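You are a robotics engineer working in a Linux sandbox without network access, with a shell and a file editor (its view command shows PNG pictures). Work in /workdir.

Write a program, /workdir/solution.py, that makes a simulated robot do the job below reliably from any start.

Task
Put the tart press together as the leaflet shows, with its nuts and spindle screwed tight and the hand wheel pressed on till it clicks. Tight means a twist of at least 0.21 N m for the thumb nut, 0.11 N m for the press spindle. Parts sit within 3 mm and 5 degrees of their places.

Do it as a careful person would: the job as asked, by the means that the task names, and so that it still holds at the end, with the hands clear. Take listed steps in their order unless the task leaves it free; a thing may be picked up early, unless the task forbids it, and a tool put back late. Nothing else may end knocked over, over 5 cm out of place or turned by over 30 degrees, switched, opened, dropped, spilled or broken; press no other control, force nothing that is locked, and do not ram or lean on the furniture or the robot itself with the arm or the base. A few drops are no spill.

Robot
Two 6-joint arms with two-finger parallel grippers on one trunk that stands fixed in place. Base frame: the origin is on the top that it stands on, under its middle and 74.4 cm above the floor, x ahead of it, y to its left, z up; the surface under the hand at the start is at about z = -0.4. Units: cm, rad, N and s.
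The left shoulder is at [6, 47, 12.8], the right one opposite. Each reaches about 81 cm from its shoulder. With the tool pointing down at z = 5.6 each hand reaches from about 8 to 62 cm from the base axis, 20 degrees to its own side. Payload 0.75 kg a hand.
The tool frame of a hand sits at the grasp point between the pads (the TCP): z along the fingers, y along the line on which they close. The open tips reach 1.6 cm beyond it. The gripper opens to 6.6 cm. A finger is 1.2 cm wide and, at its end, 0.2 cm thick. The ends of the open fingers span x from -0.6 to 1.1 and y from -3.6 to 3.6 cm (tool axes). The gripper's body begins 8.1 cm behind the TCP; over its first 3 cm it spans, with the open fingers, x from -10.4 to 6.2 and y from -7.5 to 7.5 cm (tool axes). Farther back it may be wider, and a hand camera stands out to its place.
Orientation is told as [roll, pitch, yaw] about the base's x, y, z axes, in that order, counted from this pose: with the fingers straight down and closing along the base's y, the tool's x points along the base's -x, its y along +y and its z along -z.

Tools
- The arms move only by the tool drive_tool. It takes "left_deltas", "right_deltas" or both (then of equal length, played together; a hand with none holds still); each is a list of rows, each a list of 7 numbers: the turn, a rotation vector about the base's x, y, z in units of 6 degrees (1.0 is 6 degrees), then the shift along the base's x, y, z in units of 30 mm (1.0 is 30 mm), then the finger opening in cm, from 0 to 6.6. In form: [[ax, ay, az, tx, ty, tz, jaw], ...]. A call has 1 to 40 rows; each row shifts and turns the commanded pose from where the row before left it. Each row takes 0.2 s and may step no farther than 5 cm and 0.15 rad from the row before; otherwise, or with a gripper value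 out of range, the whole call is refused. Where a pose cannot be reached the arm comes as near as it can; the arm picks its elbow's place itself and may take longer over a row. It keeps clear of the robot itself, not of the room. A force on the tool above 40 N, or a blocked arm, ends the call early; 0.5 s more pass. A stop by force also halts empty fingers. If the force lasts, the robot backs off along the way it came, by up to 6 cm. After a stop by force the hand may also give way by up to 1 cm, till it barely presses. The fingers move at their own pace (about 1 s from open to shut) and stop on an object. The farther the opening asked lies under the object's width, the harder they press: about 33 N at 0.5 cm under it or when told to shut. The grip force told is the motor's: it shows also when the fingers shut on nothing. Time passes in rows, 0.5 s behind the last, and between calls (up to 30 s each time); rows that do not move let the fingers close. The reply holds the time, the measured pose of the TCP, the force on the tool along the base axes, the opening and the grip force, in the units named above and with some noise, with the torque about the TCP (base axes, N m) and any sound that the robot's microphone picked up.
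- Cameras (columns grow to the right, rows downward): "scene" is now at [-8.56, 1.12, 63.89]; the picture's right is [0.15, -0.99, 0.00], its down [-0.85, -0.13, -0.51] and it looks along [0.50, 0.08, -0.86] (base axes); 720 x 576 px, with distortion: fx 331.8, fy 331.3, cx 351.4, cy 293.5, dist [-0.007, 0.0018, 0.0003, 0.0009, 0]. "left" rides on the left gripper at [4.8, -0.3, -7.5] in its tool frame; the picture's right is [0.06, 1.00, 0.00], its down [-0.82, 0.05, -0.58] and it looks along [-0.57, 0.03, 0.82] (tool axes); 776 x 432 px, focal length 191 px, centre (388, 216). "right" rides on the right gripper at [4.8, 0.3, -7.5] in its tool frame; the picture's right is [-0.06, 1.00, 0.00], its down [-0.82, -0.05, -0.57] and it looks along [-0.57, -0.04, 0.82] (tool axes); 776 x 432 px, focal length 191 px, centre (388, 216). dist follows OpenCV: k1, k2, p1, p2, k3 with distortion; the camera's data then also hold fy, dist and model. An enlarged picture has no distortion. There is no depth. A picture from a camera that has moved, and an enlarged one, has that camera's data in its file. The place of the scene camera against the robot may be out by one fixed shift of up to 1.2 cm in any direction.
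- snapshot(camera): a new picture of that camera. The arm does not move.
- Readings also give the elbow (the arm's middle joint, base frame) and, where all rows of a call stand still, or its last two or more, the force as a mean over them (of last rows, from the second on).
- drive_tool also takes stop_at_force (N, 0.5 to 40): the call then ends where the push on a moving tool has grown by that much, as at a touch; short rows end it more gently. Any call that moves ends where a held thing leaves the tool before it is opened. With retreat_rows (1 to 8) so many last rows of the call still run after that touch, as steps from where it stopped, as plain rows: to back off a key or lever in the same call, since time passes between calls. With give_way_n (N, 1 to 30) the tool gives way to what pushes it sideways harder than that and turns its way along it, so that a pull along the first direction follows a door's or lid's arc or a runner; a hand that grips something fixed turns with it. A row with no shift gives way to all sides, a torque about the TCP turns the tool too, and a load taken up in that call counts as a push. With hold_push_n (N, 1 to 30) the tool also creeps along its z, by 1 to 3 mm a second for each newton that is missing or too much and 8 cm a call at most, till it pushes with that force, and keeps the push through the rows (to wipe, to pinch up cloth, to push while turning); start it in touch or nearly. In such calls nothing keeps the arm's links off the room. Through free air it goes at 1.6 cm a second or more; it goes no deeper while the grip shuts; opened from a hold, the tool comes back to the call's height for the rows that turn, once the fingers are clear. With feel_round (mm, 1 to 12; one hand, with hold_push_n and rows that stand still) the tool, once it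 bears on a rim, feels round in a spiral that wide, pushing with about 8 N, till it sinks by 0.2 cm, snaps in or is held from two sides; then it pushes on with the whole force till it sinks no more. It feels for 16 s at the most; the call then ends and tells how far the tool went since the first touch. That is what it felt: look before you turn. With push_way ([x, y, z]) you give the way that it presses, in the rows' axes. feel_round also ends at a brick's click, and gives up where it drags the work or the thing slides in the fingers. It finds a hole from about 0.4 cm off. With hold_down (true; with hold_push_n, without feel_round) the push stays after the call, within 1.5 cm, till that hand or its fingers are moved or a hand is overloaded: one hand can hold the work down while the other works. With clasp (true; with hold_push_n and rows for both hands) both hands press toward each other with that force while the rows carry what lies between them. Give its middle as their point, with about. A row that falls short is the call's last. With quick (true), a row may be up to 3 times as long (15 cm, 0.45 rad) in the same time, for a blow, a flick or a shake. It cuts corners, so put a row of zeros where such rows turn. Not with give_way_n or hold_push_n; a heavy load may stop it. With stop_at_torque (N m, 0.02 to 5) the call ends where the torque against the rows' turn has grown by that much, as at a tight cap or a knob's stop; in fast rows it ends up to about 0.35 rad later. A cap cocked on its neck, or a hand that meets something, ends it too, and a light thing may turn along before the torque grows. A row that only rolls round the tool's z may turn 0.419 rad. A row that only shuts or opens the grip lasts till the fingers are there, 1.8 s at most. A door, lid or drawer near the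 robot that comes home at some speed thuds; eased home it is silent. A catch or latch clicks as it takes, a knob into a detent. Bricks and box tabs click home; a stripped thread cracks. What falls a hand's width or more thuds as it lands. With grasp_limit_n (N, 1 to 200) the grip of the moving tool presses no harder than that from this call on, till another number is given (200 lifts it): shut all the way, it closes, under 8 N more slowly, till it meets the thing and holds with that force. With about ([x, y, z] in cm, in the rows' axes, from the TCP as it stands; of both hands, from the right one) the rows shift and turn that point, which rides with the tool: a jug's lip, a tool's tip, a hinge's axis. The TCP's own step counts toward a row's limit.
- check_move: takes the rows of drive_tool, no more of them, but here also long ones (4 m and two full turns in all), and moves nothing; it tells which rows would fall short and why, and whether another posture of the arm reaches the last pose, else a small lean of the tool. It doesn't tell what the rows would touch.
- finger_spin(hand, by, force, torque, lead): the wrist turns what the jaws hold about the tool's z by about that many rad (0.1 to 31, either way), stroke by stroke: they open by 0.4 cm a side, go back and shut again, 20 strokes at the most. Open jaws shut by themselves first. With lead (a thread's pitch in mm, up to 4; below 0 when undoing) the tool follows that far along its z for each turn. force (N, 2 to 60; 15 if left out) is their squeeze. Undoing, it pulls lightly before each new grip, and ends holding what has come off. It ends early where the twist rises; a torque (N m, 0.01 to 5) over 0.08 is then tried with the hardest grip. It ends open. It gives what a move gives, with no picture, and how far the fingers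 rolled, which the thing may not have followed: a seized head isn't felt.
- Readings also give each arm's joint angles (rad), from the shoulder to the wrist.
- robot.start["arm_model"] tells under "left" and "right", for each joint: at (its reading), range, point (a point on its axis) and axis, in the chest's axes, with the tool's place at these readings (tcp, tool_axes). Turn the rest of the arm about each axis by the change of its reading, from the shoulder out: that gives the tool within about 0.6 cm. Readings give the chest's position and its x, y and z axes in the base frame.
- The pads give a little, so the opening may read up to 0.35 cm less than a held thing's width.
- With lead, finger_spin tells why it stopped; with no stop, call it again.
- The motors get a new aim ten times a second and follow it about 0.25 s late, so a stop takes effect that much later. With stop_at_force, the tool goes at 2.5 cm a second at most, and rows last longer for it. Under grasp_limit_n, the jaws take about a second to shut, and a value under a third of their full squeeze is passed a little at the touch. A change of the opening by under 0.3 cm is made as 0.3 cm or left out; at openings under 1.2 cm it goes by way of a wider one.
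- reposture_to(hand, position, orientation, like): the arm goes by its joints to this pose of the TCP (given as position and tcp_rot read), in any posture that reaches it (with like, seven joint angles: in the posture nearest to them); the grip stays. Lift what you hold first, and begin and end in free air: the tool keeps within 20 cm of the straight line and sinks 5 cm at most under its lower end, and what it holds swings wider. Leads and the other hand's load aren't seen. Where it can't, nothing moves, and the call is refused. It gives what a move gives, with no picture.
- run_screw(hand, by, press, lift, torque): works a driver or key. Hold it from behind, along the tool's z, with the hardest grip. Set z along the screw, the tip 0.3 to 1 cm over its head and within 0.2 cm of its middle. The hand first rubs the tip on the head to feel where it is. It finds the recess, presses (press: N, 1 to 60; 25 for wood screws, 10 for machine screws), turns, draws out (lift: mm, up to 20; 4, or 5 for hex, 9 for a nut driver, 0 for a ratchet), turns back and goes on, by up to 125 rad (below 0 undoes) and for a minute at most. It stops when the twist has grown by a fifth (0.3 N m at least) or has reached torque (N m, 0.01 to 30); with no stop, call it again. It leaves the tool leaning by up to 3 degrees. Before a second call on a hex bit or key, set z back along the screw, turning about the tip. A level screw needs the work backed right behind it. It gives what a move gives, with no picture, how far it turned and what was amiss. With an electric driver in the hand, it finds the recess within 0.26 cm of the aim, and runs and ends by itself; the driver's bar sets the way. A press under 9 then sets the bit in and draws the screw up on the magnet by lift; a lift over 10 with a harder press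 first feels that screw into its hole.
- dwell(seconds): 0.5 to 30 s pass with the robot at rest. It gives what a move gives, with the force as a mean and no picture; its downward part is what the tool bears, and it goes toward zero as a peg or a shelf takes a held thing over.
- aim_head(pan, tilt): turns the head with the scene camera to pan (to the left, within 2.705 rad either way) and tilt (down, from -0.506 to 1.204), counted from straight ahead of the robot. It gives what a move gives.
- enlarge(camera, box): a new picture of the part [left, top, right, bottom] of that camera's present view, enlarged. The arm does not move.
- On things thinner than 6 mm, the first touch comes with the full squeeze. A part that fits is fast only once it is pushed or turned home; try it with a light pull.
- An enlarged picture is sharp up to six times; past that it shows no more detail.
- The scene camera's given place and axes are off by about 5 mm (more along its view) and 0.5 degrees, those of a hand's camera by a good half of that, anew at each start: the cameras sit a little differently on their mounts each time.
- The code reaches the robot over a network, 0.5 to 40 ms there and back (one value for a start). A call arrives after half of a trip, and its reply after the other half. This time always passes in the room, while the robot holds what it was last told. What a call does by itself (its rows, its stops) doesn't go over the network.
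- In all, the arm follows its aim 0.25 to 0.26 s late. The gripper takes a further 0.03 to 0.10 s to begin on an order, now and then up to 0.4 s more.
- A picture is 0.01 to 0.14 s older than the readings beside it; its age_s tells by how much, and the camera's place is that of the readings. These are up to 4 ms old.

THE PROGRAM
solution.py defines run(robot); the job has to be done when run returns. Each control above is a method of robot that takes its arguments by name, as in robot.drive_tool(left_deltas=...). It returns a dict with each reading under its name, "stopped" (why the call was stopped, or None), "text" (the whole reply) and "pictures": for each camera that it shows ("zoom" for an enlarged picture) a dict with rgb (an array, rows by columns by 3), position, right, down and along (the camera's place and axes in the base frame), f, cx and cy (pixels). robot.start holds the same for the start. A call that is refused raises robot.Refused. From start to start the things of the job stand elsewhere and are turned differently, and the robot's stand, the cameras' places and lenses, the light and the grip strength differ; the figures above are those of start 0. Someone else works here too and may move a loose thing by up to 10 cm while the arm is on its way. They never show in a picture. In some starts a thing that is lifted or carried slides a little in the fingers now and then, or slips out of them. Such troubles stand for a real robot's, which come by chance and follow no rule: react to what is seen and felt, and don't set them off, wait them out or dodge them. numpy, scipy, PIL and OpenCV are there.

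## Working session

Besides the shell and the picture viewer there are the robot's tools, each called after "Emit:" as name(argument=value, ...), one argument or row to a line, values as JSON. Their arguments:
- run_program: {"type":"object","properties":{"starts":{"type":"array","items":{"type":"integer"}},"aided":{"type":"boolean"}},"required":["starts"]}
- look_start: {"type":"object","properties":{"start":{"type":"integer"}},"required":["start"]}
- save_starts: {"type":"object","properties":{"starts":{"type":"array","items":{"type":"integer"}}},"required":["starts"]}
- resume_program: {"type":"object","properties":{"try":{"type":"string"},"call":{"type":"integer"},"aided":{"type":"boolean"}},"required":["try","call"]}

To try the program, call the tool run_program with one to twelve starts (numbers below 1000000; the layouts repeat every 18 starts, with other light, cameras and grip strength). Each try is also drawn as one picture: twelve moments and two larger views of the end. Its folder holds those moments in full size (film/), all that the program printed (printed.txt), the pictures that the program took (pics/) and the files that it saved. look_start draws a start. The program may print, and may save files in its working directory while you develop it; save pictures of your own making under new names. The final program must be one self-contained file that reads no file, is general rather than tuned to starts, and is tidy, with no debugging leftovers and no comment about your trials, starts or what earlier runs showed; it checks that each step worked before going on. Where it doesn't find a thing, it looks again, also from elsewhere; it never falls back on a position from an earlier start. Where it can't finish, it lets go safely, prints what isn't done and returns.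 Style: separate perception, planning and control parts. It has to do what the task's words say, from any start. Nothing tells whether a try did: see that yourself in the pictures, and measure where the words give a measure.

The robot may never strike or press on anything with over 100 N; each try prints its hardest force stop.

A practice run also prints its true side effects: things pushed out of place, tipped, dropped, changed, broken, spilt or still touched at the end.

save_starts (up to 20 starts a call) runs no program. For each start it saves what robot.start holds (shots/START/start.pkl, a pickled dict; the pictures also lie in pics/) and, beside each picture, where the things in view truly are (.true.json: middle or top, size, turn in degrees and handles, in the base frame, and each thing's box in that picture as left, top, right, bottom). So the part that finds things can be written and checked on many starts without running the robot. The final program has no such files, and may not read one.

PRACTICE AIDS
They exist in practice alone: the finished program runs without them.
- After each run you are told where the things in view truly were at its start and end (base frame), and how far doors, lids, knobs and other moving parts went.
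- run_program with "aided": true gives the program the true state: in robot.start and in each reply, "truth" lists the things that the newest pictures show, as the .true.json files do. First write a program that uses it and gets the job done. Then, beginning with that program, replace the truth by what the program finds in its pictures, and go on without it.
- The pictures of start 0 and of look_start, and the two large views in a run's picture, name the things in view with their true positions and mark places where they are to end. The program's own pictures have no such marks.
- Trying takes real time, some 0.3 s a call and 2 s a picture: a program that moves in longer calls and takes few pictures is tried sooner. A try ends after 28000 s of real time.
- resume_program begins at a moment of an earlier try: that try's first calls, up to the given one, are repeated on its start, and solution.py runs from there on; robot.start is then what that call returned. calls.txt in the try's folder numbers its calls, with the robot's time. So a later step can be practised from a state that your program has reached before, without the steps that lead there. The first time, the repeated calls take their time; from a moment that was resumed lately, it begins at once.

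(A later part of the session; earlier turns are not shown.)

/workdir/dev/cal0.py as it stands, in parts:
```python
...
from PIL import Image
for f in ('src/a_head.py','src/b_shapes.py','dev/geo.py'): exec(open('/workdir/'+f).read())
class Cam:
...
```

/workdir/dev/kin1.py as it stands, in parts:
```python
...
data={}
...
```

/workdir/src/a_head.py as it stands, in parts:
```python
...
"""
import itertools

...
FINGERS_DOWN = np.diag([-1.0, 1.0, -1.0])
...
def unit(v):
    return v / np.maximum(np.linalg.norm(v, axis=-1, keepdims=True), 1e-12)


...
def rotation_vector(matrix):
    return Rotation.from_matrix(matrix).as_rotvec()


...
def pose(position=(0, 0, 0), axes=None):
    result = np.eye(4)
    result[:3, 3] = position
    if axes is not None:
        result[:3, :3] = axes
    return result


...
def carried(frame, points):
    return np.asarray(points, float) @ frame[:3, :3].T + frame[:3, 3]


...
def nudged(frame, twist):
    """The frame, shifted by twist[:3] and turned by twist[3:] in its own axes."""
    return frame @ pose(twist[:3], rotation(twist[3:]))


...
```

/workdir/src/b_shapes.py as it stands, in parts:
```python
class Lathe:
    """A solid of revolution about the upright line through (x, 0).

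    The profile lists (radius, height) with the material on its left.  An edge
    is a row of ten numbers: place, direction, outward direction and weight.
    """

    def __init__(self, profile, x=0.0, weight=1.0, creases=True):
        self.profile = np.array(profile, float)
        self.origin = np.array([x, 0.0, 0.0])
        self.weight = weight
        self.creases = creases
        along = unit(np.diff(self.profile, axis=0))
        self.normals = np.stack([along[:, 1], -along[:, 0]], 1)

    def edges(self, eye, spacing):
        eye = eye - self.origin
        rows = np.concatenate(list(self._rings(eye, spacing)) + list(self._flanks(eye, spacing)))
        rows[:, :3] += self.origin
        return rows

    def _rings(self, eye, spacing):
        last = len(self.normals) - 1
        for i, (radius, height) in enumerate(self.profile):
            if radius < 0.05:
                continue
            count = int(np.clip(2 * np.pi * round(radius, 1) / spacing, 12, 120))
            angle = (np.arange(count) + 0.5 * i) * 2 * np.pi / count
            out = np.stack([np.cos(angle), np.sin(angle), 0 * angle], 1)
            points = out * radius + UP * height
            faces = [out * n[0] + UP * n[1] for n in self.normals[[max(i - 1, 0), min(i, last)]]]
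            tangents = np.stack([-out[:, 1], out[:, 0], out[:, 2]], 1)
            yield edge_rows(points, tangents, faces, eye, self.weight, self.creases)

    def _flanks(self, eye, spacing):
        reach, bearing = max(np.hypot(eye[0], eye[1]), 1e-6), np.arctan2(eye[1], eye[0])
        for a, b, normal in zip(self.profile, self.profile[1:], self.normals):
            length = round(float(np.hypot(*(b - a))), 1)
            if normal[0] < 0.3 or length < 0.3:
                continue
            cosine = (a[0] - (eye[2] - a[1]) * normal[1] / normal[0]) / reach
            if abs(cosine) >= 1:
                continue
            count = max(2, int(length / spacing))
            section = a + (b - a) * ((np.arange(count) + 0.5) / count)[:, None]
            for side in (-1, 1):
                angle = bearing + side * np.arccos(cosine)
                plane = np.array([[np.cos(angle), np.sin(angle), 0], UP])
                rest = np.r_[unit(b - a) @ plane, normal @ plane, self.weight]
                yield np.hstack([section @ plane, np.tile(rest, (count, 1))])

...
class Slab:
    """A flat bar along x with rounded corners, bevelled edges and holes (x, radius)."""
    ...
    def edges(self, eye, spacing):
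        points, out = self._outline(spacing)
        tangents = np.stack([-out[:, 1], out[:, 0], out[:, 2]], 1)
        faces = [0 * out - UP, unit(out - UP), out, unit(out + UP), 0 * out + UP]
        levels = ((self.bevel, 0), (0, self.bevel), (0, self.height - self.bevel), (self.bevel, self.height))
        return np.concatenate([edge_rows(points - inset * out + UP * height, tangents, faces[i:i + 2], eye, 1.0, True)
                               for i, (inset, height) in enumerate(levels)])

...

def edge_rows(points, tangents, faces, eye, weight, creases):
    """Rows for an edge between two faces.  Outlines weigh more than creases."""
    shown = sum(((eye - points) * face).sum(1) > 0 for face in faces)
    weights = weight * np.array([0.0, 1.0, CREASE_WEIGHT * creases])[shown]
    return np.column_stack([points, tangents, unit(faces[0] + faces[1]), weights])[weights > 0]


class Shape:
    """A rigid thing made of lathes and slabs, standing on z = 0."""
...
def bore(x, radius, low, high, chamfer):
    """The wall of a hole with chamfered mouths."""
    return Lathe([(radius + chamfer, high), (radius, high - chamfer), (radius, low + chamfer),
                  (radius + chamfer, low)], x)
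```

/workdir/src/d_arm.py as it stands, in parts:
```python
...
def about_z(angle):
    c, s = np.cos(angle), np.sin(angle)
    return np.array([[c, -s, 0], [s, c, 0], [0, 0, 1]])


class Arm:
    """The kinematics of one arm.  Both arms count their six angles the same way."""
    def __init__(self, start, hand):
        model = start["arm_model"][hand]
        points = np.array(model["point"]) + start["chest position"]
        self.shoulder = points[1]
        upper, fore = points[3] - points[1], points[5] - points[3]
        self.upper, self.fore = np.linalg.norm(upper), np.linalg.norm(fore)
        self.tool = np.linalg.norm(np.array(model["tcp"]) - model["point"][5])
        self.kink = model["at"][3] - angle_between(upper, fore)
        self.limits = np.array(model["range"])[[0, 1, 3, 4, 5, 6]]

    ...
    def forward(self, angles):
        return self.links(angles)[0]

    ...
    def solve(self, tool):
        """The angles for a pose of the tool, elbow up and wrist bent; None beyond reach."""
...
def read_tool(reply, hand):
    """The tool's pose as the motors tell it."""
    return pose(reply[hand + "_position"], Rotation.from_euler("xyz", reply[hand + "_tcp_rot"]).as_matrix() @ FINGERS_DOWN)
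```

View /workdir/pics/m.png

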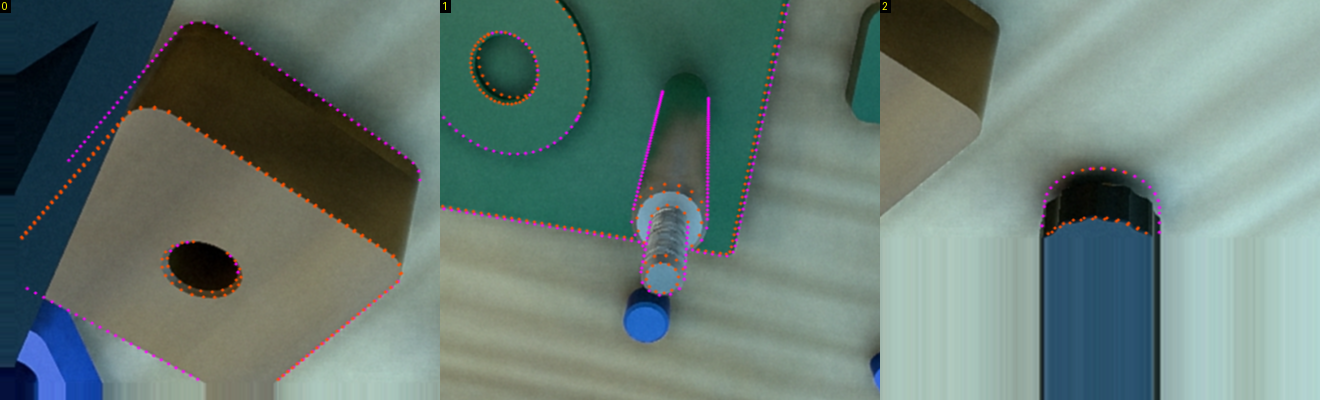

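```bash
cd /workdir
python3 - <<'EOF'
s=open('src/b_shapes.py').read()
s=s.replace('''is a row of ten numbers: place, direction, outward direction and weight.''','''is a row of eleven numbers: place, direction, outward direction, weight, and
    roughness, which is how far flutes, coils or threads stray from the profile.''')
s=s.replace("x=0.0, weight=1.0, creases=True)","x=0.0, rough=0.0, creases=True)").replace("self.weight = weight","self.rough = rough").replace("eye, self.weight, self.creases)","eye, self.rough, self.creases)").replace("normal @ plane, self.weight]","normal @ plane, 1.0, self.rough]").replace("faces[i:i + 2], eye, 1.0, True)","faces[i:i + 2], eye)")
s=s.replace("def edge_rows(points, tangents, faces, eye, weight, creases):","def edge_rows(points, tangents, faces, eye, rough=0.0, creases=True):").replace("weights = weight * np.array","weights = np.array").replace("unit(faces[0] + faces[1]), weights])","unit(faces[0] + faces[1]), weights, rough + 0 * weights])")
s=s.replace("self.origin = np.array([x, 0.0, 0.0])","self.origin = np.array([x, 0.0, 0.0])")
open('src/b_shapes.py','w').write(s)
EOF
cat > src/c_parts.py <<'EOF'
# ======================================================================
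# The kit
# ======================================================================

PILLARS, SEATS = (-9.7, 9.7), (-3.7, 3.7)
SHOULDER_TOP, STUD_TOP = 14.05, 16.7


def drilled(length, width, height, holes, chamfer=0.08):
    slab = Slab(length, width, height, 0.64, 0.02, [(x, radius + chamfer + 0.02) for x, radius in holes])
    return [slab] + [bore(x, radius, 0, height, chamfer) for x, radius in holes]


SHAPES = {
    "base": Shape(
        Slab(25, 11, 2.12, 0.3, 0.14, [(x, 1.05) for x in SEATS]),
        *[Lathe([(2.76, 2.12), (2.76, 2.8), (1.09, 2.8), (1.0, 2.7), (1.0, 1.85), (0, 1.85)], x) for x in SEATS],
        *[Lathe([(0.8, 2.12), (0.8, SHOULDER_TOP - 0.1), (0.7, SHOULDER_TOP), (0, SHOULDER_TOP)], x) for x in PILLARS],
        *[Lathe([(0.39, SHOULDER_TOP), (0.39, STUD_TOP - 0.1), (0.29, STUD_TOP), (0, STUD_TOP)], x, 0.015)
          for x in PILLARS]),
    "peg": Shape(Lathe([(0, 0), (0.8, 0), (0.94, 0.14), (0.94, 1.61), (0.8, 1.75), (0, 1.75)])),
    "die": Shape(Lathe([(1.0, 0), (2.72, 0), (2.8, 0.08), (2.8, 2.57), (2.76, 2.61), (2.44, 2.61), (1.7, 1.22),
                        (1.14, 1.22), (1.0, 1.08), (1.0, 0)])),
    "tin": Shape(Lathe([(0, 0), (1.6, 0), (2.66, 2.07), (1.55, 0.08), (0, 0.08)], rough=0.06)),
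    "spring": Shape(Lathe([(0.95, 0), (1.25, 0), (1.4, 0.15), (1.4, 6.75), (1.25, 6.9), (1.1, 6.9), (0.95, 6.75),
                           (0.95, 0)], rough=0.05, creases=False)),
    "plate": Shape(*drilled(23.22, 5.62, 1.2, [(x, 1.22) for x in PILLARS] + [(x, 2.22) for x in SEATS])),
    "bush": Shape(Lathe([(0.85, 0), (0.95, 0), (1.04, 0.1), (1.04, 1.2), (1.45, 1.2), (1.45, 2.2), (0.95, 2.2),
                         (0.85, 2.1), (0.85, 0)])),
    "punch": Shape(Lathe([(0, 0), (1.39, 0), (2.15, 1.7), (2.15, 3.52), (2.6, 3.52), (2.6, 4.52), (0.6, 4.52),
                          (0.6, 5.4), (0.5, 5.5), (0, 5.5)])),
    "bar": Shape(*drilled(11.01, 2.81, 1.2, [(x, 0.67) for x in SEATS])),
    "bridge": Shape(*drilled(23.21, 3.61, 1.6, [(x, 0.45) for x in PILLARS]),
                    Lathe([(1.5, 1.6), (1.5, 2.34), (1.44, 2.4), (0.74, 2.4), (0.64, 2.3), (0.64, 1.6)])),
    "nut": Shape(Lathe([(0, 0), (0.9, 0), (0.9, 0.35), (1.46, 0.35), (1.46, 1.57), (0, 1.57)], rough=0.05),
                 Lathe([(0.46, 1.58), (0.38, 1.575)])),
    "spindle": Shape(Lathe([(0, 0), (0.46, 0), (0.56, 0.1), (0.56, 4.4)], rough=0.04),
                     Lathe([(0, 4.4), (1.39, 4.4), (1.39, 5.8), (0, 5.8)], rough=0.02),
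                     Lathe([(0.5, 5.8), (0.5, 6.9), (0.4, 7.0), (0, 7.0)])),
    "wheel": Shape(Lathe([(0, 0), (1.37, 0), (1.37, 1.5)]),
                   Lathe([(0, 1.5), (2.76, 1.5), (2.76, 2.4), (2.46, 2.7), (1.95, 2.7), (1.75, 2.33), (0, 2.33)],
                         rough=0.05)),
    "block": Shape(*drilled(6.02, 6.02, 2.9, [(0, 0.7)])),
}

COUNTS = {"base": 1, "peg": 2, "die": 2, "tin": 2, "spring": 2, "plate": 1, "bush": 2, "punch": 2, "bar": 1,
          "bridge": 1, "nut": 2, "spindle": 1, "wheel": 1, "block": 1}


# ======================================================================
# The robot's build
# ======================================================================

# Sections of a finger in tool axes: z, least and most x, and its inner and outer y beyond half the opening.
FINGER_SECTIONS = np.array([(1.62, -0.23, 0.8, 0.0, 0.2), (-3.4, -2.0, 1.9, 0.4, 2.4),
                            (-4.6, -2.6, 2.6, 0.4, 2.7), (-7.3, -2.7, 2.5, 0.4, 2.95)])
# A finger's outline as the hand's camera sees it, and the stretches of it that serve as landmarks.
FINGER_OUTLINE = np.array([(1.91, 2.6, -4.0), (0.762, 0.169, 1.684), (0.8, -0.019, 1.603),
                           (-0.226, -0.008, 1.638), (-2.216, 0.544, -4.0)])
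FINGER_STRETCHES = ((0, 0.45, 0.97, 18), (2, 0.15, 0.85, 7), (3, 0.03, 0.6, 18))
# Boxes of the gripper's body in tool axes: rail, back plate, camera, camera housing and its bracket, motors.
BODY_BOXES = (((-2.0, -7.6, -10), (2.3, 7.6, -7.2)), ((-3.3, -5.0, -10), (2.9, 5.0, -9.3)),
              ((2.3, -1.4, -9.2), (6.3, 1.4, -6.9)), ((-11.4, -2.2, -13.7), (-6.5, 2.2, -9.3)),
              ((-6.5, -2.0, -13.5), (-4.0, 2.0, -11.0)), ((-4.1, -2.2, -17), (3.0, 2.2, -9.3)))


def finger_pieces(opening):
    """The corners of the convex pieces of both fingers."""
    return [np.array([(x, side * (opening / 2 + y), s[0]) for s in pair for x in s[1:3] for y in s[3:]])
            for side in (-1, 1) for pair in zip(FINGER_SECTIONS, FINGER_SECTIONS[1:])]


def finger_edges(opening):
    rows = []
    for i, first, last, count in FINGER_STRETCHES:
        a, b = FINGER_OUTLINE[i:i + 2] + (0, opening / 2, 0)
        for share, mirror in itertools.product(np.linspace(first, last, count), ((1, 1, 1), (1, -1, 1))):
            rows.append(np.r_[(a + share * (b - a)) * mirror, unit(b - a) * mirror, 0, 0, 0, 1, 0])
    return np.array(rows)


EOF
cat > src/e_picture.py <<'EOF'
# ======================================================================
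# Perception: pictures
# ======================================================================

class Picture:
    """A picture without distortion, and where its camera is said to be."""

    def __init__(self, camera, data):
        self.camera, self.rgb, self.focal = camera, np.asarray(data["rgb"], np.uint8), float(data["f"])
        self.centre = np.array([data["cx"], data["cy"]]) - 0.5
        self.size = np.array(self.rgb.shape[1::-1])
        u, _, v = np.linalg.svd(np.array([data["right"], data["down"], data["along"]]).T)
        self.stated = pose(data["position"], u @ v)
        self.covered = np.zeros(self.rgb.shape[:2], np.uint8)

    @functools.cached_property
    def tones(self):
        """The smoothed colours, with more contrast in the dark."""
        return cv2.GaussianBlur(np.sqrt(self.rgb.astype(np.float32) + 12) * 20, (0, 0), 0.7)

    @functools.cached_property
    def grain(self):
        steps = np.linalg.norm(self.tones[::5, 2::5][:, :self.size[0] // 5] - self.tones[::5, 1::5][:, :self.size[0] // 5],
                               axis=2)
        return max(float(np.median(steps)), 0.8)

    def pixels(self, points):
        """Where points, given in the camera's axes, are in the picture."""
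        return self.centre + self.focal * points[..., :2] / np.maximum(points[..., 2:], 0.3)

    def rays(self, pixels):
        flat = (np.asarray(pixels, float) - self.centre) / self.focal
        return np.concatenate([flat, np.ones_like(flat[..., :1])], -1)

    def cells(self, pixels):
        """Row and column of pixels, and whether these show the scene rather than the robot."""
        whole = np.rint(pixels).astype(np.int32)
        column, row = np.clip(whole[..., 0], 2, self.size[0] - 3), np.clip(whole[..., 1], 2, self.size[1] - 3)
        return row, column, (column == whole[..., 0]) & (row == whole[..., 1]) & (self.covered[row, column] == 0)

    def cover(self, corners, margin):
        """Marks a convex piece of the robot, given in the camera's axes."""
        if corners[:, 2].max() > 0.3:
            hull = cv2.convexHull(np.clip(self.pixels(corners), -2e4, 2e4).astype(np.int32))
            cv2.fillConvexPoly(self.covered, hull, 1)
            cv2.polylines(self.covered, [hull], True, 1, max(1, int(2 * margin * self.focal)))

    def edges_across(self, pixels, normals, reach, any_slant):
        """The clearest edges along each normal: their offsets in pixels and their strengths from 0 to 1."""
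        steps = np.arange(-reach - 1, reach + 1.1, 0.5)
        lines = pixels[:, None] + steps[:, None] * normals[:, None]
        aside = 1.3 * normals[:, None, ::-1] * (1, -1)
        left, middle, right = (cv2.remap(self.tones, (lines + side * aside).astype(np.float32), None, cv2.INTER_CUBIC,
                                         borderMode=cv2.BORDER_REPLICATE) for side in (-1, 0, 1))
        mean = (left + middle + right) / 3
        across = np.linalg.norm(mean[:, 2:] - mean[:, :-2], axis=2)
        along = np.linalg.norm(right - left, axis=2)[:, 2:-2] / 2.6
        before, peak, after = across[:, :-2], across[:, 1:-1], across[:, 2:]
        clear = np.maximum(peak / self.grain - 1.6, 0)
        slant = np.where(any_slant, 1.3, 0.55)[:, None]
        strengths = ((peak >= before) & (peak > after) & (along < slant * peak + self.grain)) * clear / (clear + 3)
        offsets = steps[2:-2] + 0.25 * (before - after) / np.minimum(before - 2 * peak + after, -1e-3)
        best = np.argsort(-strengths / (1 + (steps[2:-2] / reach) ** 2), axis=1)[:, :4]
        return np.take_along_axis(offsets, best, 1), np.take_along_axis(strengths, best, 1)

    def edge_layers(self, slack):
        """For eight directions: how clear an edge of that direction lies within slack pixels."""
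        best = np.zeros(self.rgb.shape[:2] + (3,), np.float32)
        for channel in cv2.split(self.tones):
            dx, dy = (cv2.Sobel(channel, -1, i, 1 - i, scale=0.125) for i in (1, 0))
            best += cv2.merge([dx * dx + dy * dy, dx * dx - dy * dy, 2 * dx * dy])
        slope = np.sqrt(best[..., 0])
        clear = np.maximum((slope - 0.8 * cv2.blur(slope, (7, 7))) / self.grain - 0.8, 0)
        strength = (255 * clear / (clear + 1.5)).astype(np.uint8)
        direction = (cv2.phase(best[..., 1].copy(), best[..., 2].copy()) * 4 / np.pi).astype(np.uint8) % 8
        disc = cv2.getStructuringElement(cv2.MORPH_ELLIPSE, (2 * slack + 1, 2 * slack + 1))
        return np.stack([cv2.blur(cv2.dilate(strength * ((direction == i) | (direction == (i - 1) % 8)), disc),
                                  (slack | 1, slack | 1)) for i in range(8)])


def layer_of(normals):
    return np.rint(np.arctan2(normals[..., 1], normals[..., 0]) * 8 / np.pi).astype(int) % 8


class Outline:
    """The edges of one body that a picture should show, and how they move when the body is nudged."""

    def __init__(self, picture, seen, edges):
        points = carried(seen, edges[:, :3])
        self.pixels = picture.pixels(points)
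        tangents = unit(picture.pixels(carried(seen, edges[:, :3] + 0.01 * edges[:, 3:6])) - self.pixels)
        self.normals = tangents[:, ::-1] * (-1, 1)
        scale = picture.focal / points[:, 2]
        self.weights, self.rough = edges[:, 9], edges[:, 10] > 0
        self.blur = np.sqrt(0.4 ** 2 + (edges[:, 10] ** 2 + 0.008 ** 2) * scale ** 2)
        lens = np.zeros((len(points), 2, 3))
        lens[:, 0, 0] = lens[:, 1, 1] = 1
        lens[:, :, 2] = -points[:, :2] / points[:, 2:]
        lens = scale[:, None, None] * lens @ seen[:3, :3]
        self.flow = np.concatenate([lens, np.cross(edges[:, None, :3], lens)], 2)
        self.slopes = np.einsum("ni,nij->nj", self.normals, self.flow)


EOF
sed -i 's/^import itertools/import functools\nimport itertools/' src/a_head.py
python3 - <<'EOF'
import pickle
for i in range(18):
    s=pickle.load(open(f'/workdir/shots/{i}/start.pkl','rb')); print([round(v) for v in s['left_position']+s['right_position']],end=' ')
EOF
cat > dev/e6.py <<'EOF'
import pickle,time
def run(robot):
    R={}
    for h,sg in (('left',1),('right',-1)):
        arm=Arm(robot.start,h); q0=arm.solve(read_tool(robot.start,h))
        at=lambda az,r,z: arm.solve(pose([*(arm.shoulder[:2]+r*np.array([np.cos(az),np.sin(az)])),z],about_z(az)@FINGERS_DOWN))
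        q1=at(q0[0],22,27); q2=at(-sg*2.45,24,22)
        Ts=[arm.forward(a) for a in np.r_[np.linspace(q0,q1,18),np.linspace(q1,q2,22)]]
        R[h+'_deltas']=[[*map(float,rotation_vector(b[:3,:3]@a[:3,:3].T)/np.radians(6)),*map(float,(b-a)[:3,3]/3),6.6] for a,b in zip(Ts,Ts[1:])]
    r=robot.drive_tool(**R)
    if r['stopped']: print(r['stopped'])
    r=robot.aim_head(pan=.3,tilt=1.05); r={a:b for a,b in r.items() if a!='pictures'}
    robot.snapshot(camera='scene'); P=[]
    for t in (105,290):
        for l in (15,245,475): P.append(robot.enlarge(camera='scene',box=[l,t,l+240,t+192])['pictures']['zoom']['f'])
    pickle.dump(r,open('log.pkl','wb')); print(time.strftime('%X'))
EOF
cat src/a_head.py src/d_arm.py dev/e6.py > solution.py; (for i in $(seq 40); do sleep 3; free -m | awk 'NR==2{printf $3" "}'; done > /tmp/mem.txt &) 
```

```text
[30, 19, 30, 28, -8, 26] [34, 10, 22, 31, -18, 25] [39, 42, 29, 29, -1, 22] [35, 8, 22, 31, -16, 22] [31, 37, 30, 40, -47, 20] [34, 11, 26, 30, -18, 26] [34, 10, 22, 30, -18, 26] [33, 14, 26, 32, -14, 21] [33, 13, 22, 36, -21, 22] [35, 8, 22, 41, -28, 22] [33, 14, 22, 33, -13, 25] [29, 0, 22, 32, -27, 29] [35, 7, 24, 30, -19, 28] [34, 24, 25, 29, -2, 22] [34, 24, 25, 34, -9, 24] [34, 8, 21, 31, -16, 22] [32, 16, 22, 31, -17, 27] [33, 13, 22, 32, -14, 26] 
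```

Emit:
run_program(
  starts=[1,2,4,5,6,7,9,12,13,16],
  aided=true,
)

```text
start 1: the program ran to its end; ended at 10 s after 9 calls; force stops 0; side effects: none; picture: runs/008_start1/film.png
truly, at the start (base frame, cm): tart press base middle [36.1, 3.9, 8.1], turned -90.0 degrees; centring peg middle [12.5, 20.2, 0.6], turned 163.0 degrees; cup die middle [24.3, 2.7, 1.0], turned 35.0 degrees; fluted tart tin middle [43.1, -24.2, 0.8], turned -92.0 degrees; pillar spring middle [35.4, -40.9, 3.2], turned 13.0 degrees; guide bush middle [25.8, -5.5, 0.8], turned -164.0 degrees; shell punch middle [40.6, -16.3, 2.5], turned 92.0 degrees; centring peg middle [34.1, -11.9, 0.6], turned -98.0 degrees; cup die middle [8.5, -14.7, 1.0], turned -36.0 degrees; fluted tart tin middle [22.5, -30.0, 0.8], turned -3.0 degrees; pillar spring middle [15.7, -34.6, 3.2], turned -153.0 degrees; guide bush middle [10.9, -2.8, 0.8], turned -75.0 degrees; shell punch middle [55.0, -29.4, 2.5], turned -62.0 degrees; punch plate middle [21.8, 38.2, 0.3], turned -87.0 degrees; pressure bar middle [41.2, 23.6, 0.3], turned 165.0 degrees; press bridge middle [30.3, 37.4, 0.9], turned -82.0 degrees
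truly, at the end (base frame, cm): tart press base middle [36.1, 3.9, 8.1], turned -90.0 degrees; centring peg middle [12.5, 20.2, 0.6], turned 163.0 degrees; cup die middle [24.3, 2.7, 1.0], turned 35.0 degrees; fluted tart tin middle [43.1, -24.2, 0.8], turned -92.0 degrees; pillar spring middle [35.4, -40.9, 3.2], turned 13.0 degrees; guide bush middle [25.8, -5.5, 0.8], turned -164.0 degrees; shell punch middle [40.6, -16.3, 2.5], turned 92.0 degrees; centring peg middle [34.1, -11.9, 0.6], turned -98.0 degrees; cup die middle [8.5, -14.7, 1.0], turned -36.0 degrees; fluted tart tin middle [22.5, -30.0, 0.8], turned -3.0 degrees; pillar spring middle [15.7, -34.6, 3.2], turned -153.0 degrees; guide bush middle [10.9, -2.8, 0.8], turned -75.0 degrees; shell punch middle [55.0, -29.4, 2.5], turned -62.0 degrees; punch plate middle [21.8, 38.2, 0.3], turned -87.0 degrees; pressure bar middle [41.2, 23.6, 0.3], turned 165.0 degrees; press bridge middle [30.3, 37.4, 0.9], turned -82.0 degrees
01:07:49

start 2: the program ran to its end; ended at 10 s after 9 calls; force stops 0; side effects: none; picture: runs/008_start2/film.png
truly, at the start (base frame, cm): tart press base middle [26.0, 19.3, 8.1], turned 176.0 degrees; centring peg middle [43.4, 19.6, 0.6], turned -23.0 degrees; cup die middle [25.5, -17.9, 1.1], turned 114.0 degrees; fluted tart tin middle [31.0, -7.8, 0.8], turned -71.0 degrees; pillar spring middle [42.1, -6.7, 3.3], turned 124.0 degrees; guide bush middle [11.6, 1.3, 0.9], turned -77.0 degrees; shell punch middle [37.9, -30.3, 2.5], turned -10.0 degrees; centring peg middle [48.8, 33.9, 0.6], turned 63.0 degrees; cup die middle [19.6, -1.3, 1.1], turned 92.0 degrees; fluted tart tin middle [19.0, -31.1, 0.8], turned 35.0 degrees; pillar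 spring middle [49.6, -25.9, 3.3], turned -100.0 degrees; guide bush middle [23.0, 9.1, 0.9], turned -32.0 degrees; shell punch middle [38.5, 7.1, 2.5], turned 86.0 degrees; punch plate middle [23.5, 41.6, 0.4], turned -91.0 degrees; pressure bar middle [42.3, 32.6, 0.4], turned -71.0 degrees; press bridge middle [30.8, 45.4, 1.0], turned -88.0 degrees
truly, at the end (base frame, cm): tart press base middle [26.0, 19.3, 8.1], turned 176.0 degrees; centring peg middle [43.4, 19.6, 0.6], turned -23.0 degrees; cup die middle [25.5, -17.9, 1.1], turned 114.0 degrees; fluted tart tin middle [31.0, -7.8, 0.8], turned -71.0 degrees; pillar spring middle [42.1, -6.7, 3.3], turned 124.0 degrees; guide bush middle [11.6, 1.3, 0.9], turned -77.0 degrees; shell punch middle [37.9, -30.3, 2.5], turned -10.0 degrees; centring peg middle [48.8, 33.9, 0.6], turned 63.0 degrees; cup die middle [19.6, -1.3, 1.1], turned 92.0 degrees; fluted tart tin middle [19.0, -31.1, 0.8], turned 35.0 degrees; pillar spring middle [49.6, -25.9, 3.3], turned -100.0 degrees; guide bush middle [23.0, 9.1, 0.9], turned -32.0 degrees; shell punch middle [38.5, 7.1, 2.5], turned 86.0 degrees; punch plate middle [23.5, 41.6, 0.4], turned -91.0 degrees; pressure bar middle [42.3, 32.6, 0.4], turned -71.0 degrees; press bridge middle [30.8, 45.4, 1.0], turned -88.0 degrees
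01:07:39

start 4: the program ran to its end; ended at 10 s after 9 calls; force stops 0; side effects: none; picture: runs/008_start4/film.png
truly, at the start (base frame, cm): tart press base middle [38.3, 36.7, 7.5], turned -88.0 degrees; centring peg middle [19.9, 37.3, 0.0], turned 23.0 degrees; cup die middle [49.0, 13.7, 0.5], turned -90.0 degrees; fluted tart tin middle [21.1, 10.7, 0.2], turned -9.0 degrees; pillar spring middle [34.4, 19.8, 2.7], turned 44.0 degrees; guide bush middle [34.9, 6.9, 0.3], turned -171.0 degrees; shell punch middle [61.2, 1.4, 1.9], turned -24.0 degrees; centring peg middle [48.4, 30.7, 0.0], turned -4.0 degrees; cup die middle [36.3, -7.3, 0.5], turned 159.0 degrees; fluted tart tin middle [47.8, -7.2, 0.2], turned -168.0 degrees; pillar spring middle [10.8, 19.0, 2.7], turned -27.0 degrees; guide bush middle [19.9, 29.7, 0.3], turned -7.0 degrees; shell punch middle [49.7, 4.5, 1.9], turned 147.0 degrees; punch plate middle [20.9, 73.9, -0.2], turned 54.0 degrees; pressure bar middle [44.5, 57.8, -0.2], turned -69.0 degrees; press bridge middle [35.5, 65.2, 0.4], turned -90.0 degrees
truly, at the end (base frame, cm): tart press base middle [38.3, 36.7, 7.5], turned -88.0 degrees; centring peg middle [19.9, 37.3, 0.0], turned 23.0 degrees; cup die middle [49.0, 13.7, 0.5], turned -90.0 degrees; fluted tart tin middle [21.1, 10.7, 0.2], turned -9.0 degrees; pillar spring middle [34.4, 19.8, 2.7], turned 44.0 degrees; guide bush middle [34.9, 6.9, 0.3], turned -171.0 degrees; shell punch middle [61.2, 1.4, 1.9], turned -24.0 degrees; centring peg middle [48.4, 30.7, 0.0], turned -4.0 degrees; cup die middle [36.3, -7.3, 0.5], turned 159.0 degrees; fluted tart tin middle [47.8, -7.2, 0.2], turned -168.0 degrees; pillar spring middle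 [10.8, 19.0, 2.7], turned -27.0 degrees; guide bush middle [19.9, 29.7, 0.3], turned -7.0 degrees; shell punch middle [49.7, 4.5, 1.9], turned 147.0 degrees; punch plate middle [20.9, 73.9, -0.2], turned 54.0 degrees; pressure bar middle [44.5, 57.8, -0.2], turned -69.0 degrees; press bridge middle [35.5, 65.2, 0.4], turned -90.0 degrees
01:07:40

start 5: the program ran to its end; ended at 10 s after 9 calls; force stops 0; side effects: none; picture: runs/008_start5/film.png
truly, at the start (base frame, cm): tart press base middle [35.2, 4.9, 8.2], turned -84.0 degrees; centring peg middle [22.9, 10.5, 0.7], turned -125.0 degrees; cup die middle [16.1, 4.2, 1.1], turned 98.0 degrees; fluted tart tin middle [21.4, -22.3, 0.9], turned 76.0 degrees; pillar spring middle [14.3, -23.2, 3.3], turned -143.0 degrees; guide bush middle [48.7, 8.1, 0.9], turned 39.0 degrees; shell punch middle [16.2, -10.1, 2.6], turned 145.0 degrees; centring peg middle [8.5, 8.9, 0.7], turned 71.0 degrees; cup die middle [30.4, -29.7, 1.1], turned 119.0 degrees; fluted tart tin middle [55.1, -25.6, 0.9], turned 4.0 degrees; pillar spring middle [31.9, -17.3, 3.3], turned 72.0 degrees; guide bush middle [41.2, -17.1, 0.9], turned -179.0 degrees; shell punch middle [47.0, -1.4, 2.6], turned -3.0 degrees; punch plate middle [21.3, 32.1, 0.4], turned -119.0 degrees; pressure bar middle [52.1, 39.1, 0.4], turned -134.0 degrees; press bridge middle [33.3, 42.6, 1.0], turned -91.0 degrees
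truly, at the end (base frame, cm): tart press base middle [35.2, 4.9, 8.2], turned -84.0 degrees; centring peg middle [22.9, 10.5, 0.7], turned -125.0 degrees; cup die middle [16.1, 4.2, 1.1], turned 98.0 degrees; fluted tart tin middle [21.4, -22.3, 0.9], turned 76.0 degrees; pillar spring middle [14.3, -23.2, 3.3], turned -143.0 degrees; guide bush middle [48.7, 8.1, 0.9], turned 39.0 degrees; shell punch middle [16.2, -10.1, 2.6], turned 145.0 degrees; centring peg middle [8.5, 8.9, 0.7], turned 71.0 degrees; cup die middle [30.4, -29.7, 1.1], turned 119.0 degrees; fluted tart tin middle [55.1, -25.6, 0.9], turned 4.0 degrees; pillar spring middle [31.9, -17.3, 3.3], turned 72.0 degrees; guide bush middle [41.2, -17.1, 0.9], turned -179.0 degrees; shell punch middle [47.0, -1.4, 2.6], turned -3.0 degrees; punch plate middle [21.3, 32.1, 0.4], turned -119.0 degrees; pressure bar middle [52.1, 39.1, 0.4], turned -134.0 degrees; press bridge middle [33.3, 42.6, 1.0], turned -91.0 degrees
01:07:39

start 6: the program ran to its end; ended at 10 s after 9 calls; force stops 0; side effects: none; picture: runs/008_start6/film.png
truly, at the start (base frame, cm): tart press base middle [39.7, 8.2, 8.1], turned -85.0 degrees; centring peg middle [12.7, 37.1, 0.7], turned -79.0 degrees; cup die middle [26.9, 10.7, 1.1], turned 93.0 degrees; fluted tart tin middle [12.1, -14.2, 0.8], turned 25.0 degrees; pillar spring middle [27.9, -2.3, 3.3], turned 173.0 degrees; guide bush middle [7.5, 4.4, 0.9], turned -98.0 degrees; shell punch middle [33.1, -15.4, 2.5], turned -84.0 degrees; centring peg middle [32.8, 26.1, 0.7], turned 6.0 degrees; cup die middle [40.5, -24.7, 1.1], turned 64.0 degrees; fluted tart tin middle [56.5, -26.3, 0.8], turned 172.0 degrees; pillar spring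 middle [40.7, -12.1, 3.3], turned 16.0 degrees; guide bush middle [17.1, 1.2, 0.9], turned 132.0 degrees; shell punch middle [15.7, -31.6, 2.5], turned -108.0 degrees; punch plate middle [26.2, 36.6, 0.4], turned -92.0 degrees; pressure bar middle [51.9, 31.8, 0.4], turned 164.0 degrees; press bridge middle [48.0, 52.6, 1.0], turned -7.0 degrees
truly, at the end (base frame, cm): tart press base middle [39.7, 8.2, 8.1], turned -85.0 degrees; centring peg middle [12.7, 37.1, 0.7], turned -79.0 degrees; cup die middle [26.9, 10.7, 1.1], turned 93.0 degrees; fluted tart tin middle [12.1, -14.2, 0.8], turned 25.0 degrees; pillar spring middle [27.9, -2.3, 3.3], turned 173.0 degrees; guide bush middle [7.5, 4.4, 0.9], turned -98.0 degrees; shell punch middle [33.1, -15.4, 2.5], turned -84.0 degrees; centring peg middle [32.8, 26.1, 0.7], turned 6.0 degrees; cup die middle [40.5, -24.7, 1.1], turned 64.0 degrees; fluted tart tin middle [56.5, -26.3, 0.8], turned 172.0 degrees; pillar spring middle [40.7, -12.1, 3.3], turned 16.0 degrees; guide bush middle [17.1, 1.2, 0.9], turned 132.0 degrees; shell punch middle [15.7, -31.6, 2.5], turned -108.0 degrees; punch plate middle [26.2, 36.6, 0.4], turned -92.0 degrees; pressure bar middle [51.9, 31.8, 0.4], turned 164.0 degrees; press bridge middle [48.0, 52.6, 1.0], turned -7.0 degrees
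01:07:58

start 7: the program ran to its end; ended at 10 s after 9 calls; force stops 0; side effects: none; picture: runs/008_start7/film.png
truly, at the start (base frame, cm): tart press base middle [39.8, 10.7, 7.4], turned 62.0 degrees; centring peg middle [0.5, 17.1, -0.1], turned -41.0 degrees; cup die middle [36.1, -24.0, 0.3], turned -165.0 degrees; fluted tart tin middle [36.7, -13.8, 0.1], turned -38.0 degrees; pillar spring middle [48.8, -15.3, 2.5], turned 4.0 degrees; guide bush middle [24.7, -21.2, 0.1], turned -136.0 degrees; shell punch middle [60.3, -17.5, 1.8], turned -118.0 degrees; centring peg middle [44.5, -10.8, -0.1], turned -119.0 degrees; cup die middle [16.7, -30.7, 0.3], turned -116.0 degrees; fluted tart tin middle [18.9, -7.6, 0.1], turned 131.0 degrees; pillar spring middle [36.2, -33.8, 2.5], turned -57.0 degrees; guide bush middle [46.0, -23.2, 0.1], turned 13.0 degrees; shell punch middle [28.0, -29.8, 1.8], turned 105.0 degrees; punch plate middle [22.1, 36.5, -0.4], turned -83.0 degrees; pressure bar middle [18.6, 13.9, -0.4], turned 129.0 degrees; press bridge middle [30.0, 42.3, 0.2], turned -75.0 degrees
truly, at the end (base frame, cm): tart press base middle [39.8, 10.7, 7.4], turned 62.0 degrees; centring peg middle [0.5, 17.1, -0.1], turned -41.0 degrees; cup die middle [36.1, -24.0, 0.3], turned -165.0 degrees; fluted tart tin middle [36.7, -13.8, 0.1], turned -38.0 degrees; pillar spring middle [48.8, -15.3, 2.5], turned 4.0 degrees; guide bush middle [24.7, -21.2, 0.1], turned -136.0 degrees; shell punch middle [60.3, -17.5, 1.8], turned -118.0 degrees; centring peg middle [44.5, -10.8, -0.1], turned -119.0 degrees; cup die middle [16.7, -30.7, 0.3], turned -116.0 degrees; fluted tart tin middle [18.9, -7.6, 0.1], turned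 131.0 degrees; pillar spring middle [36.2, -33.8, 2.5], turned -57.0 degrees; guide bush middle [46.0, -23.2, 0.1], turned 13.0 degrees; shell punch middle [28.0, -29.8, 1.8], turned 105.0 degrees; punch plate middle [22.1, 36.5, -0.4], turned -83.0 degrees; pressure bar middle [18.6, 13.9, -0.4], turned 129.0 degrees; press bridge middle [30.0, 42.3, 0.2], turned -75.0 degrees
01:07:58

start 9: the program ran to its end; ended at 10 s after 9 calls; force stops 0; side effects: none; picture: runs/008_start9/film.png
truly, at the start (base frame, cm): tart press base middle [38.0, 4.1, 8.0], turned -95.0 degrees; centring peg middle [35.0, -12.9, 0.5], turned 76.0 degrees; cup die middle [18.3, -12.4, 0.9], turned 118.0 degrees; fluted tart tin middle [49.1, -9.0, 0.7], turned -117.0 degrees; pillar spring middle [44.8, -22.9, 3.1], turned -39.0 degrees; guide bush middle [44.4, 21.5, 0.7], turned 40.0 degrees; shell punch middle [27.3, -23.9, 2.4], turned -19.0 degrees; centring peg middle [46.5, -2.5, 0.5], turned -10.0 degrees; cup die middle [18.3, -1.9, 0.9], turned 89.0 degrees; fluted tart tin middle [28.6, -14.4, 0.7], turned -87.0 degrees; pillar spring middle [39.3, -17.9, 3.1], turned -72.0 degrees; guide bush middle [51.0, 2.9, 0.7], turned -8.0 degrees; shell punch middle [24.9, -37.3, 2.4], turned 142.0 degrees; punch plate middle [19.5, 32.5, 0.2], turned -166.0 degrees; pressure bar middle [66.1, 35.7, 0.2], turned -50.0 degrees; press bridge middle [38.5, 36.2, 0.8], turned -102.0 degrees
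truly, at the end (base frame, cm): tart press base middle [38.0, 4.1, 8.0], turned -95.0 degrees; centring peg middle [35.0, -12.9, 0.5], turned 76.0 degrees; cup die middle [18.3, -12.4, 0.9], turned 118.0 degrees; fluted tart tin middle [49.1, -9.0, 0.7], turned -117.0 degrees; pillar spring middle [44.8, -22.9, 3.1], turned -39.0 degrees; guide bush middle [44.4, 21.5, 0.7], turned 40.0 degrees; shell punch middle [27.3, -23.9, 2.4], turned -19.0 degrees; centring peg middle [46.5, -2.5, 0.5], turned -10.0 degrees; cup die middle [18.3, -1.9, 0.9], turned 89.0 degrees; fluted tart tin middle [28.6, -14.4, 0.7], turned -87.0 degrees; pillar spring middle [39.3, -17.9, 3.1], turned -72.0 degrees; guide bush middle [51.0, 2.9, 0.7], turned -8.0 degrees; shell punch middle [24.9, -37.3, 2.4], turned 142.0 degrees; punch plate middle [19.5, 32.5, 0.2], turned -166.0 degrees; pressure bar middle [66.1, 35.7, 0.2], turned -50.0 degrees; press bridge middle [38.5, 36.2, 0.8], turned -102.0 degrees
01:07:50

start 12: the program ran to its end; ended at 10 s after 9 calls; force stops 0; side effects: none; picture: runs/008_start12/film.png
truly, at the start (base frame, cm): tart press base middle [36.7, 9.0, 8.3], turned -88.0 degrees; centring peg middle [45.5, 33.4, 0.8], turned 96.0 degrees; cup die middle [24.2, -8.4, 1.3], turned -85.0 degrees; fluted tart tin middle [33.7, -10.5, 1.0], turned 105.0 degrees; pillar spring middle [26.1, -21.9, 3.5], turned 77.0 degrees; guide bush middle [23.1, 4.4, 1.1], turned 119.0 degrees; shell punch middle [47.8, -26.5, 2.7], turned 87.0 degrees; centring peg middle [46.1, 1.4, 0.8], turned 86.0 degrees; cup die middle [9.4, -17.3, 1.3], turned 73.0 degrees; fluted tart tin middle [45.6, -18.1, 1.0], turned -133.0 degrees; pillar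 spring middle [37.5, -31.6, 3.5], turned 41.0 degrees; guide bush middle [8.2, 2.1, 1.1], turned 24.0 degrees; shell punch middle [19.0, -38.1, 2.7], turned -174.0 degrees; punch plate middle [17.3, 28.7, 0.6], turned -11.0 degrees; pressure bar middle [35.0, 29.0, 0.6], turned -86.0 degrees; press bridge middle [26.7, 55.3, 1.2], turned -11.0 degrees
truly, at the end (base frame, cm): tart press base middle [36.7, 9.0, 8.3], turned -88.0 degrees; centring peg middle [45.5, 33.4, 0.8], turned 96.0 degrees; cup die middle [24.2, -8.4, 1.3], turned -85.0 degrees; fluted tart tin middle [33.7, -10.5, 1.0], turned 105.0 degrees; pillar spring middle [26.1, -21.9, 3.5], turned 77.0 degrees; guide bush middle [23.1, 4.4, 1.1], turned 119.0 degrees; shell punch middle [47.8, -26.5, 2.7], turned 87.0 degrees; centring peg middle [46.1, 1.4, 0.8], turned 86.0 degrees; cup die middle [9.4, -17.3, 1.3], turned 73.0 degrees; fluted tart tin middle [45.6, -18.1, 1.0], turned -133.0 degrees; pillar spring middle [37.5, -31.6, 3.5], turned 41.0 degrees; guide bush middle [8.2, 2.1, 1.1], turned 24.0 degrees; shell punch middle [19.0, -38.1, 2.7], turned -174.0 degrees; punch plate middle [17.3, 28.7, 0.6], turned -11.0 degrees; pressure bar middle [35.0, 29.0, 0.6], turned -86.0 degrees; press bridge middle [26.7, 55.3, 1.2], turned -11.0 degrees
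01:07:50

start 13: the program ran to its end; ended at 10 s after 9 calls; force stops 0; side effects: none; picture: runs/008_start13/film.png
truly, at the start (base frame, cm): tart press base middle [39.1, 21.2, 7.7], turned -94.0 degrees; centring peg middle [48.0, 15.1, 0.2], turned -74.0 degrees; cup die middle [7.9, -10.3, 0.6], turned 159.0 degrees; fluted tart tin middle [33.1, 1.9, 0.4], turned -88.0 degrees; pillar spring middle [24.9, -16.4, 2.8], turned -90.0 degrees; guide bush middle [37.3, -8.3, 0.4], turned 158.0 degrees; shell punch middle [51.1, 25.4, 2.1], turned -167.0 degrees; centring peg middle [28.1, 11.7, 0.2], turned -112.0 degrees; cup die middle [17.3, 11.3, 0.6], turned -1.0 degrees; fluted tart tin middle [23.6, 18.8, 0.4], turned 72.0 degrees; pillar spring middle [29.5, -6.9, 2.8], turned -23.0 degrees; guide bush middle [29.5, 30.0, 0.4], turned -147.0 degrees; shell punch middle [46.7, -5.0, 2.1], turned -15.0 degrees; punch plate middle [21.2, 62.0, -0.1], turned -12.0 degrees; pressure bar middle [61.1, 54.7, -0.1], turned -95.0 degrees; press bridge middle [39.2, 51.5, 0.5], turned -94.0 degrees
truly, at the end (base frame, cm): tart press base middle [39.1, 21.2, 7.7], turned -94.0 degrees; centring peg middle [48.0, 15.1, 0.2], turned -74.0 degrees; cup die middle [7.9, -10.3, 0.6], turned 159.0 degrees; fluted tart tin middle [33.1, 1.9, 0.4], turned -88.0 degrees; pillar spring middle [24.9, -16.4, 2.8], turned -90.0 degrees; guide bush middle [37.3, -8.3, 0.4], turned 158.0 degrees; shell punch middle [51.1, 25.4, 2.1], turned -167.0 degrees; centring peg middle [28.1, 11.7, 0.2], turned -112.0 degrees; cup die middle [17.3, 11.3, 0.6], turned -1.0 degrees; fluted tart tin middle [23.6, 18.8, 0.4], turned 72.0 degrees; pillar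 spring middle [29.5, -6.9, 2.8], turned -23.0 degrees; guide bush middle [29.5, 30.0, 0.4], turned -147.0 degrees; shell punch middle [46.7, -5.0, 2.1], turned -15.0 degrees; punch plate middle [21.2, 62.0, -0.1], turned -12.0 degrees; pressure bar middle [61.1, 54.7, -0.1], turned -95.0 degrees; press bridge middle [39.2, 51.5, 0.5], turned -94.0 degrees
01:07:50

start 16: the program ran to its end; ended at 10 s after 9 calls; force stops 0; side effects: none; picture: runs/008_start16/film.png
truly, at the start (base frame, cm): tart press base middle [35.8, 11.4, 8.2], turned -88.0 degrees; centring peg middle [46.1, 14.5, 0.8], turned 61.0 degrees; cup die middle [65.1, -16.1, 1.2], turned -144.0 degrees; fluted tart tin middle [58.1, -27.0, 0.9], turned 102.0 degrees; pillar spring middle [17.9, 6.9, 3.4], turned 48.0 degrees; guide bush middle [26.5, 1.5, 1.0], turned 65.0 degrees; shell punch middle [35.9, -8.7, 2.6], turned 54.0 degrees; centring peg middle [47.0, 22.0, 0.8], turned -139.0 degrees; cup die middle [16.0, -34.7, 1.2], turned 177.0 degrees; fluted tart tin middle [43.9, -6.4, 0.9], turned 3.0 degrees; pillar spring middle [24.3, -15.5, 3.4], turned 119.0 degrees; guide bush middle [24.7, -21.5, 1.0], turned 110.0 degrees; shell punch middle [16.7, -24.3, 2.6], turned 176.0 degrees; punch plate middle [11.5, 15.1, 0.5], turned 173.0 degrees; pressure bar middle [10.7, 29.4, 0.5], turned -89.0 degrees; press bridge middle [25.9, 44.8, 1.1], turned 75.0 degrees
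truly, at the end (base frame, cm): tart press base middle [35.8, 11.4, 8.2], turned -88.0 degrees; centring peg middle [46.1, 14.5, 0.8], turned 61.0 degrees; cup die middle [65.1, -16.1, 1.2], turned -144.0 degrees; fluted tart tin middle [58.1, -27.0, 0.9], turned 102.0 degrees; pillar spring middle [17.9, 6.9, 3.4], turned 48.0 degrees; guide bush middle [26.5, 1.5, 1.0], turned 65.0 degrees; shell punch middle [35.9, -8.7, 2.6], turned 54.0 degrees; centring peg middle [47.0, 22.0, 0.8], turned -139.0 degrees; cup die middle [16.0, -34.7, 1.2], turned 177.0 degrees; fluted tart tin middle [43.9, -6.4, 0.9], turned 3.0 degrees; pillar spring middle [24.3, -15.5, 3.4], turned 119.0 degrees; guide bush middle [24.7, -21.5, 1.0], turned 110.0 degrees; shell punch middle [16.7, -24.3, 2.6], turned 176.0 degrees; punch plate middle [11.5, 15.1, 0.5], turned 173.0 degrees; pressure bar middle [10.7, 29.4, 0.5], turned -89.0 degrees; press bridge middle [25.9, 44.8, 1.1], turned 75.0 degrees
01:07:40
```

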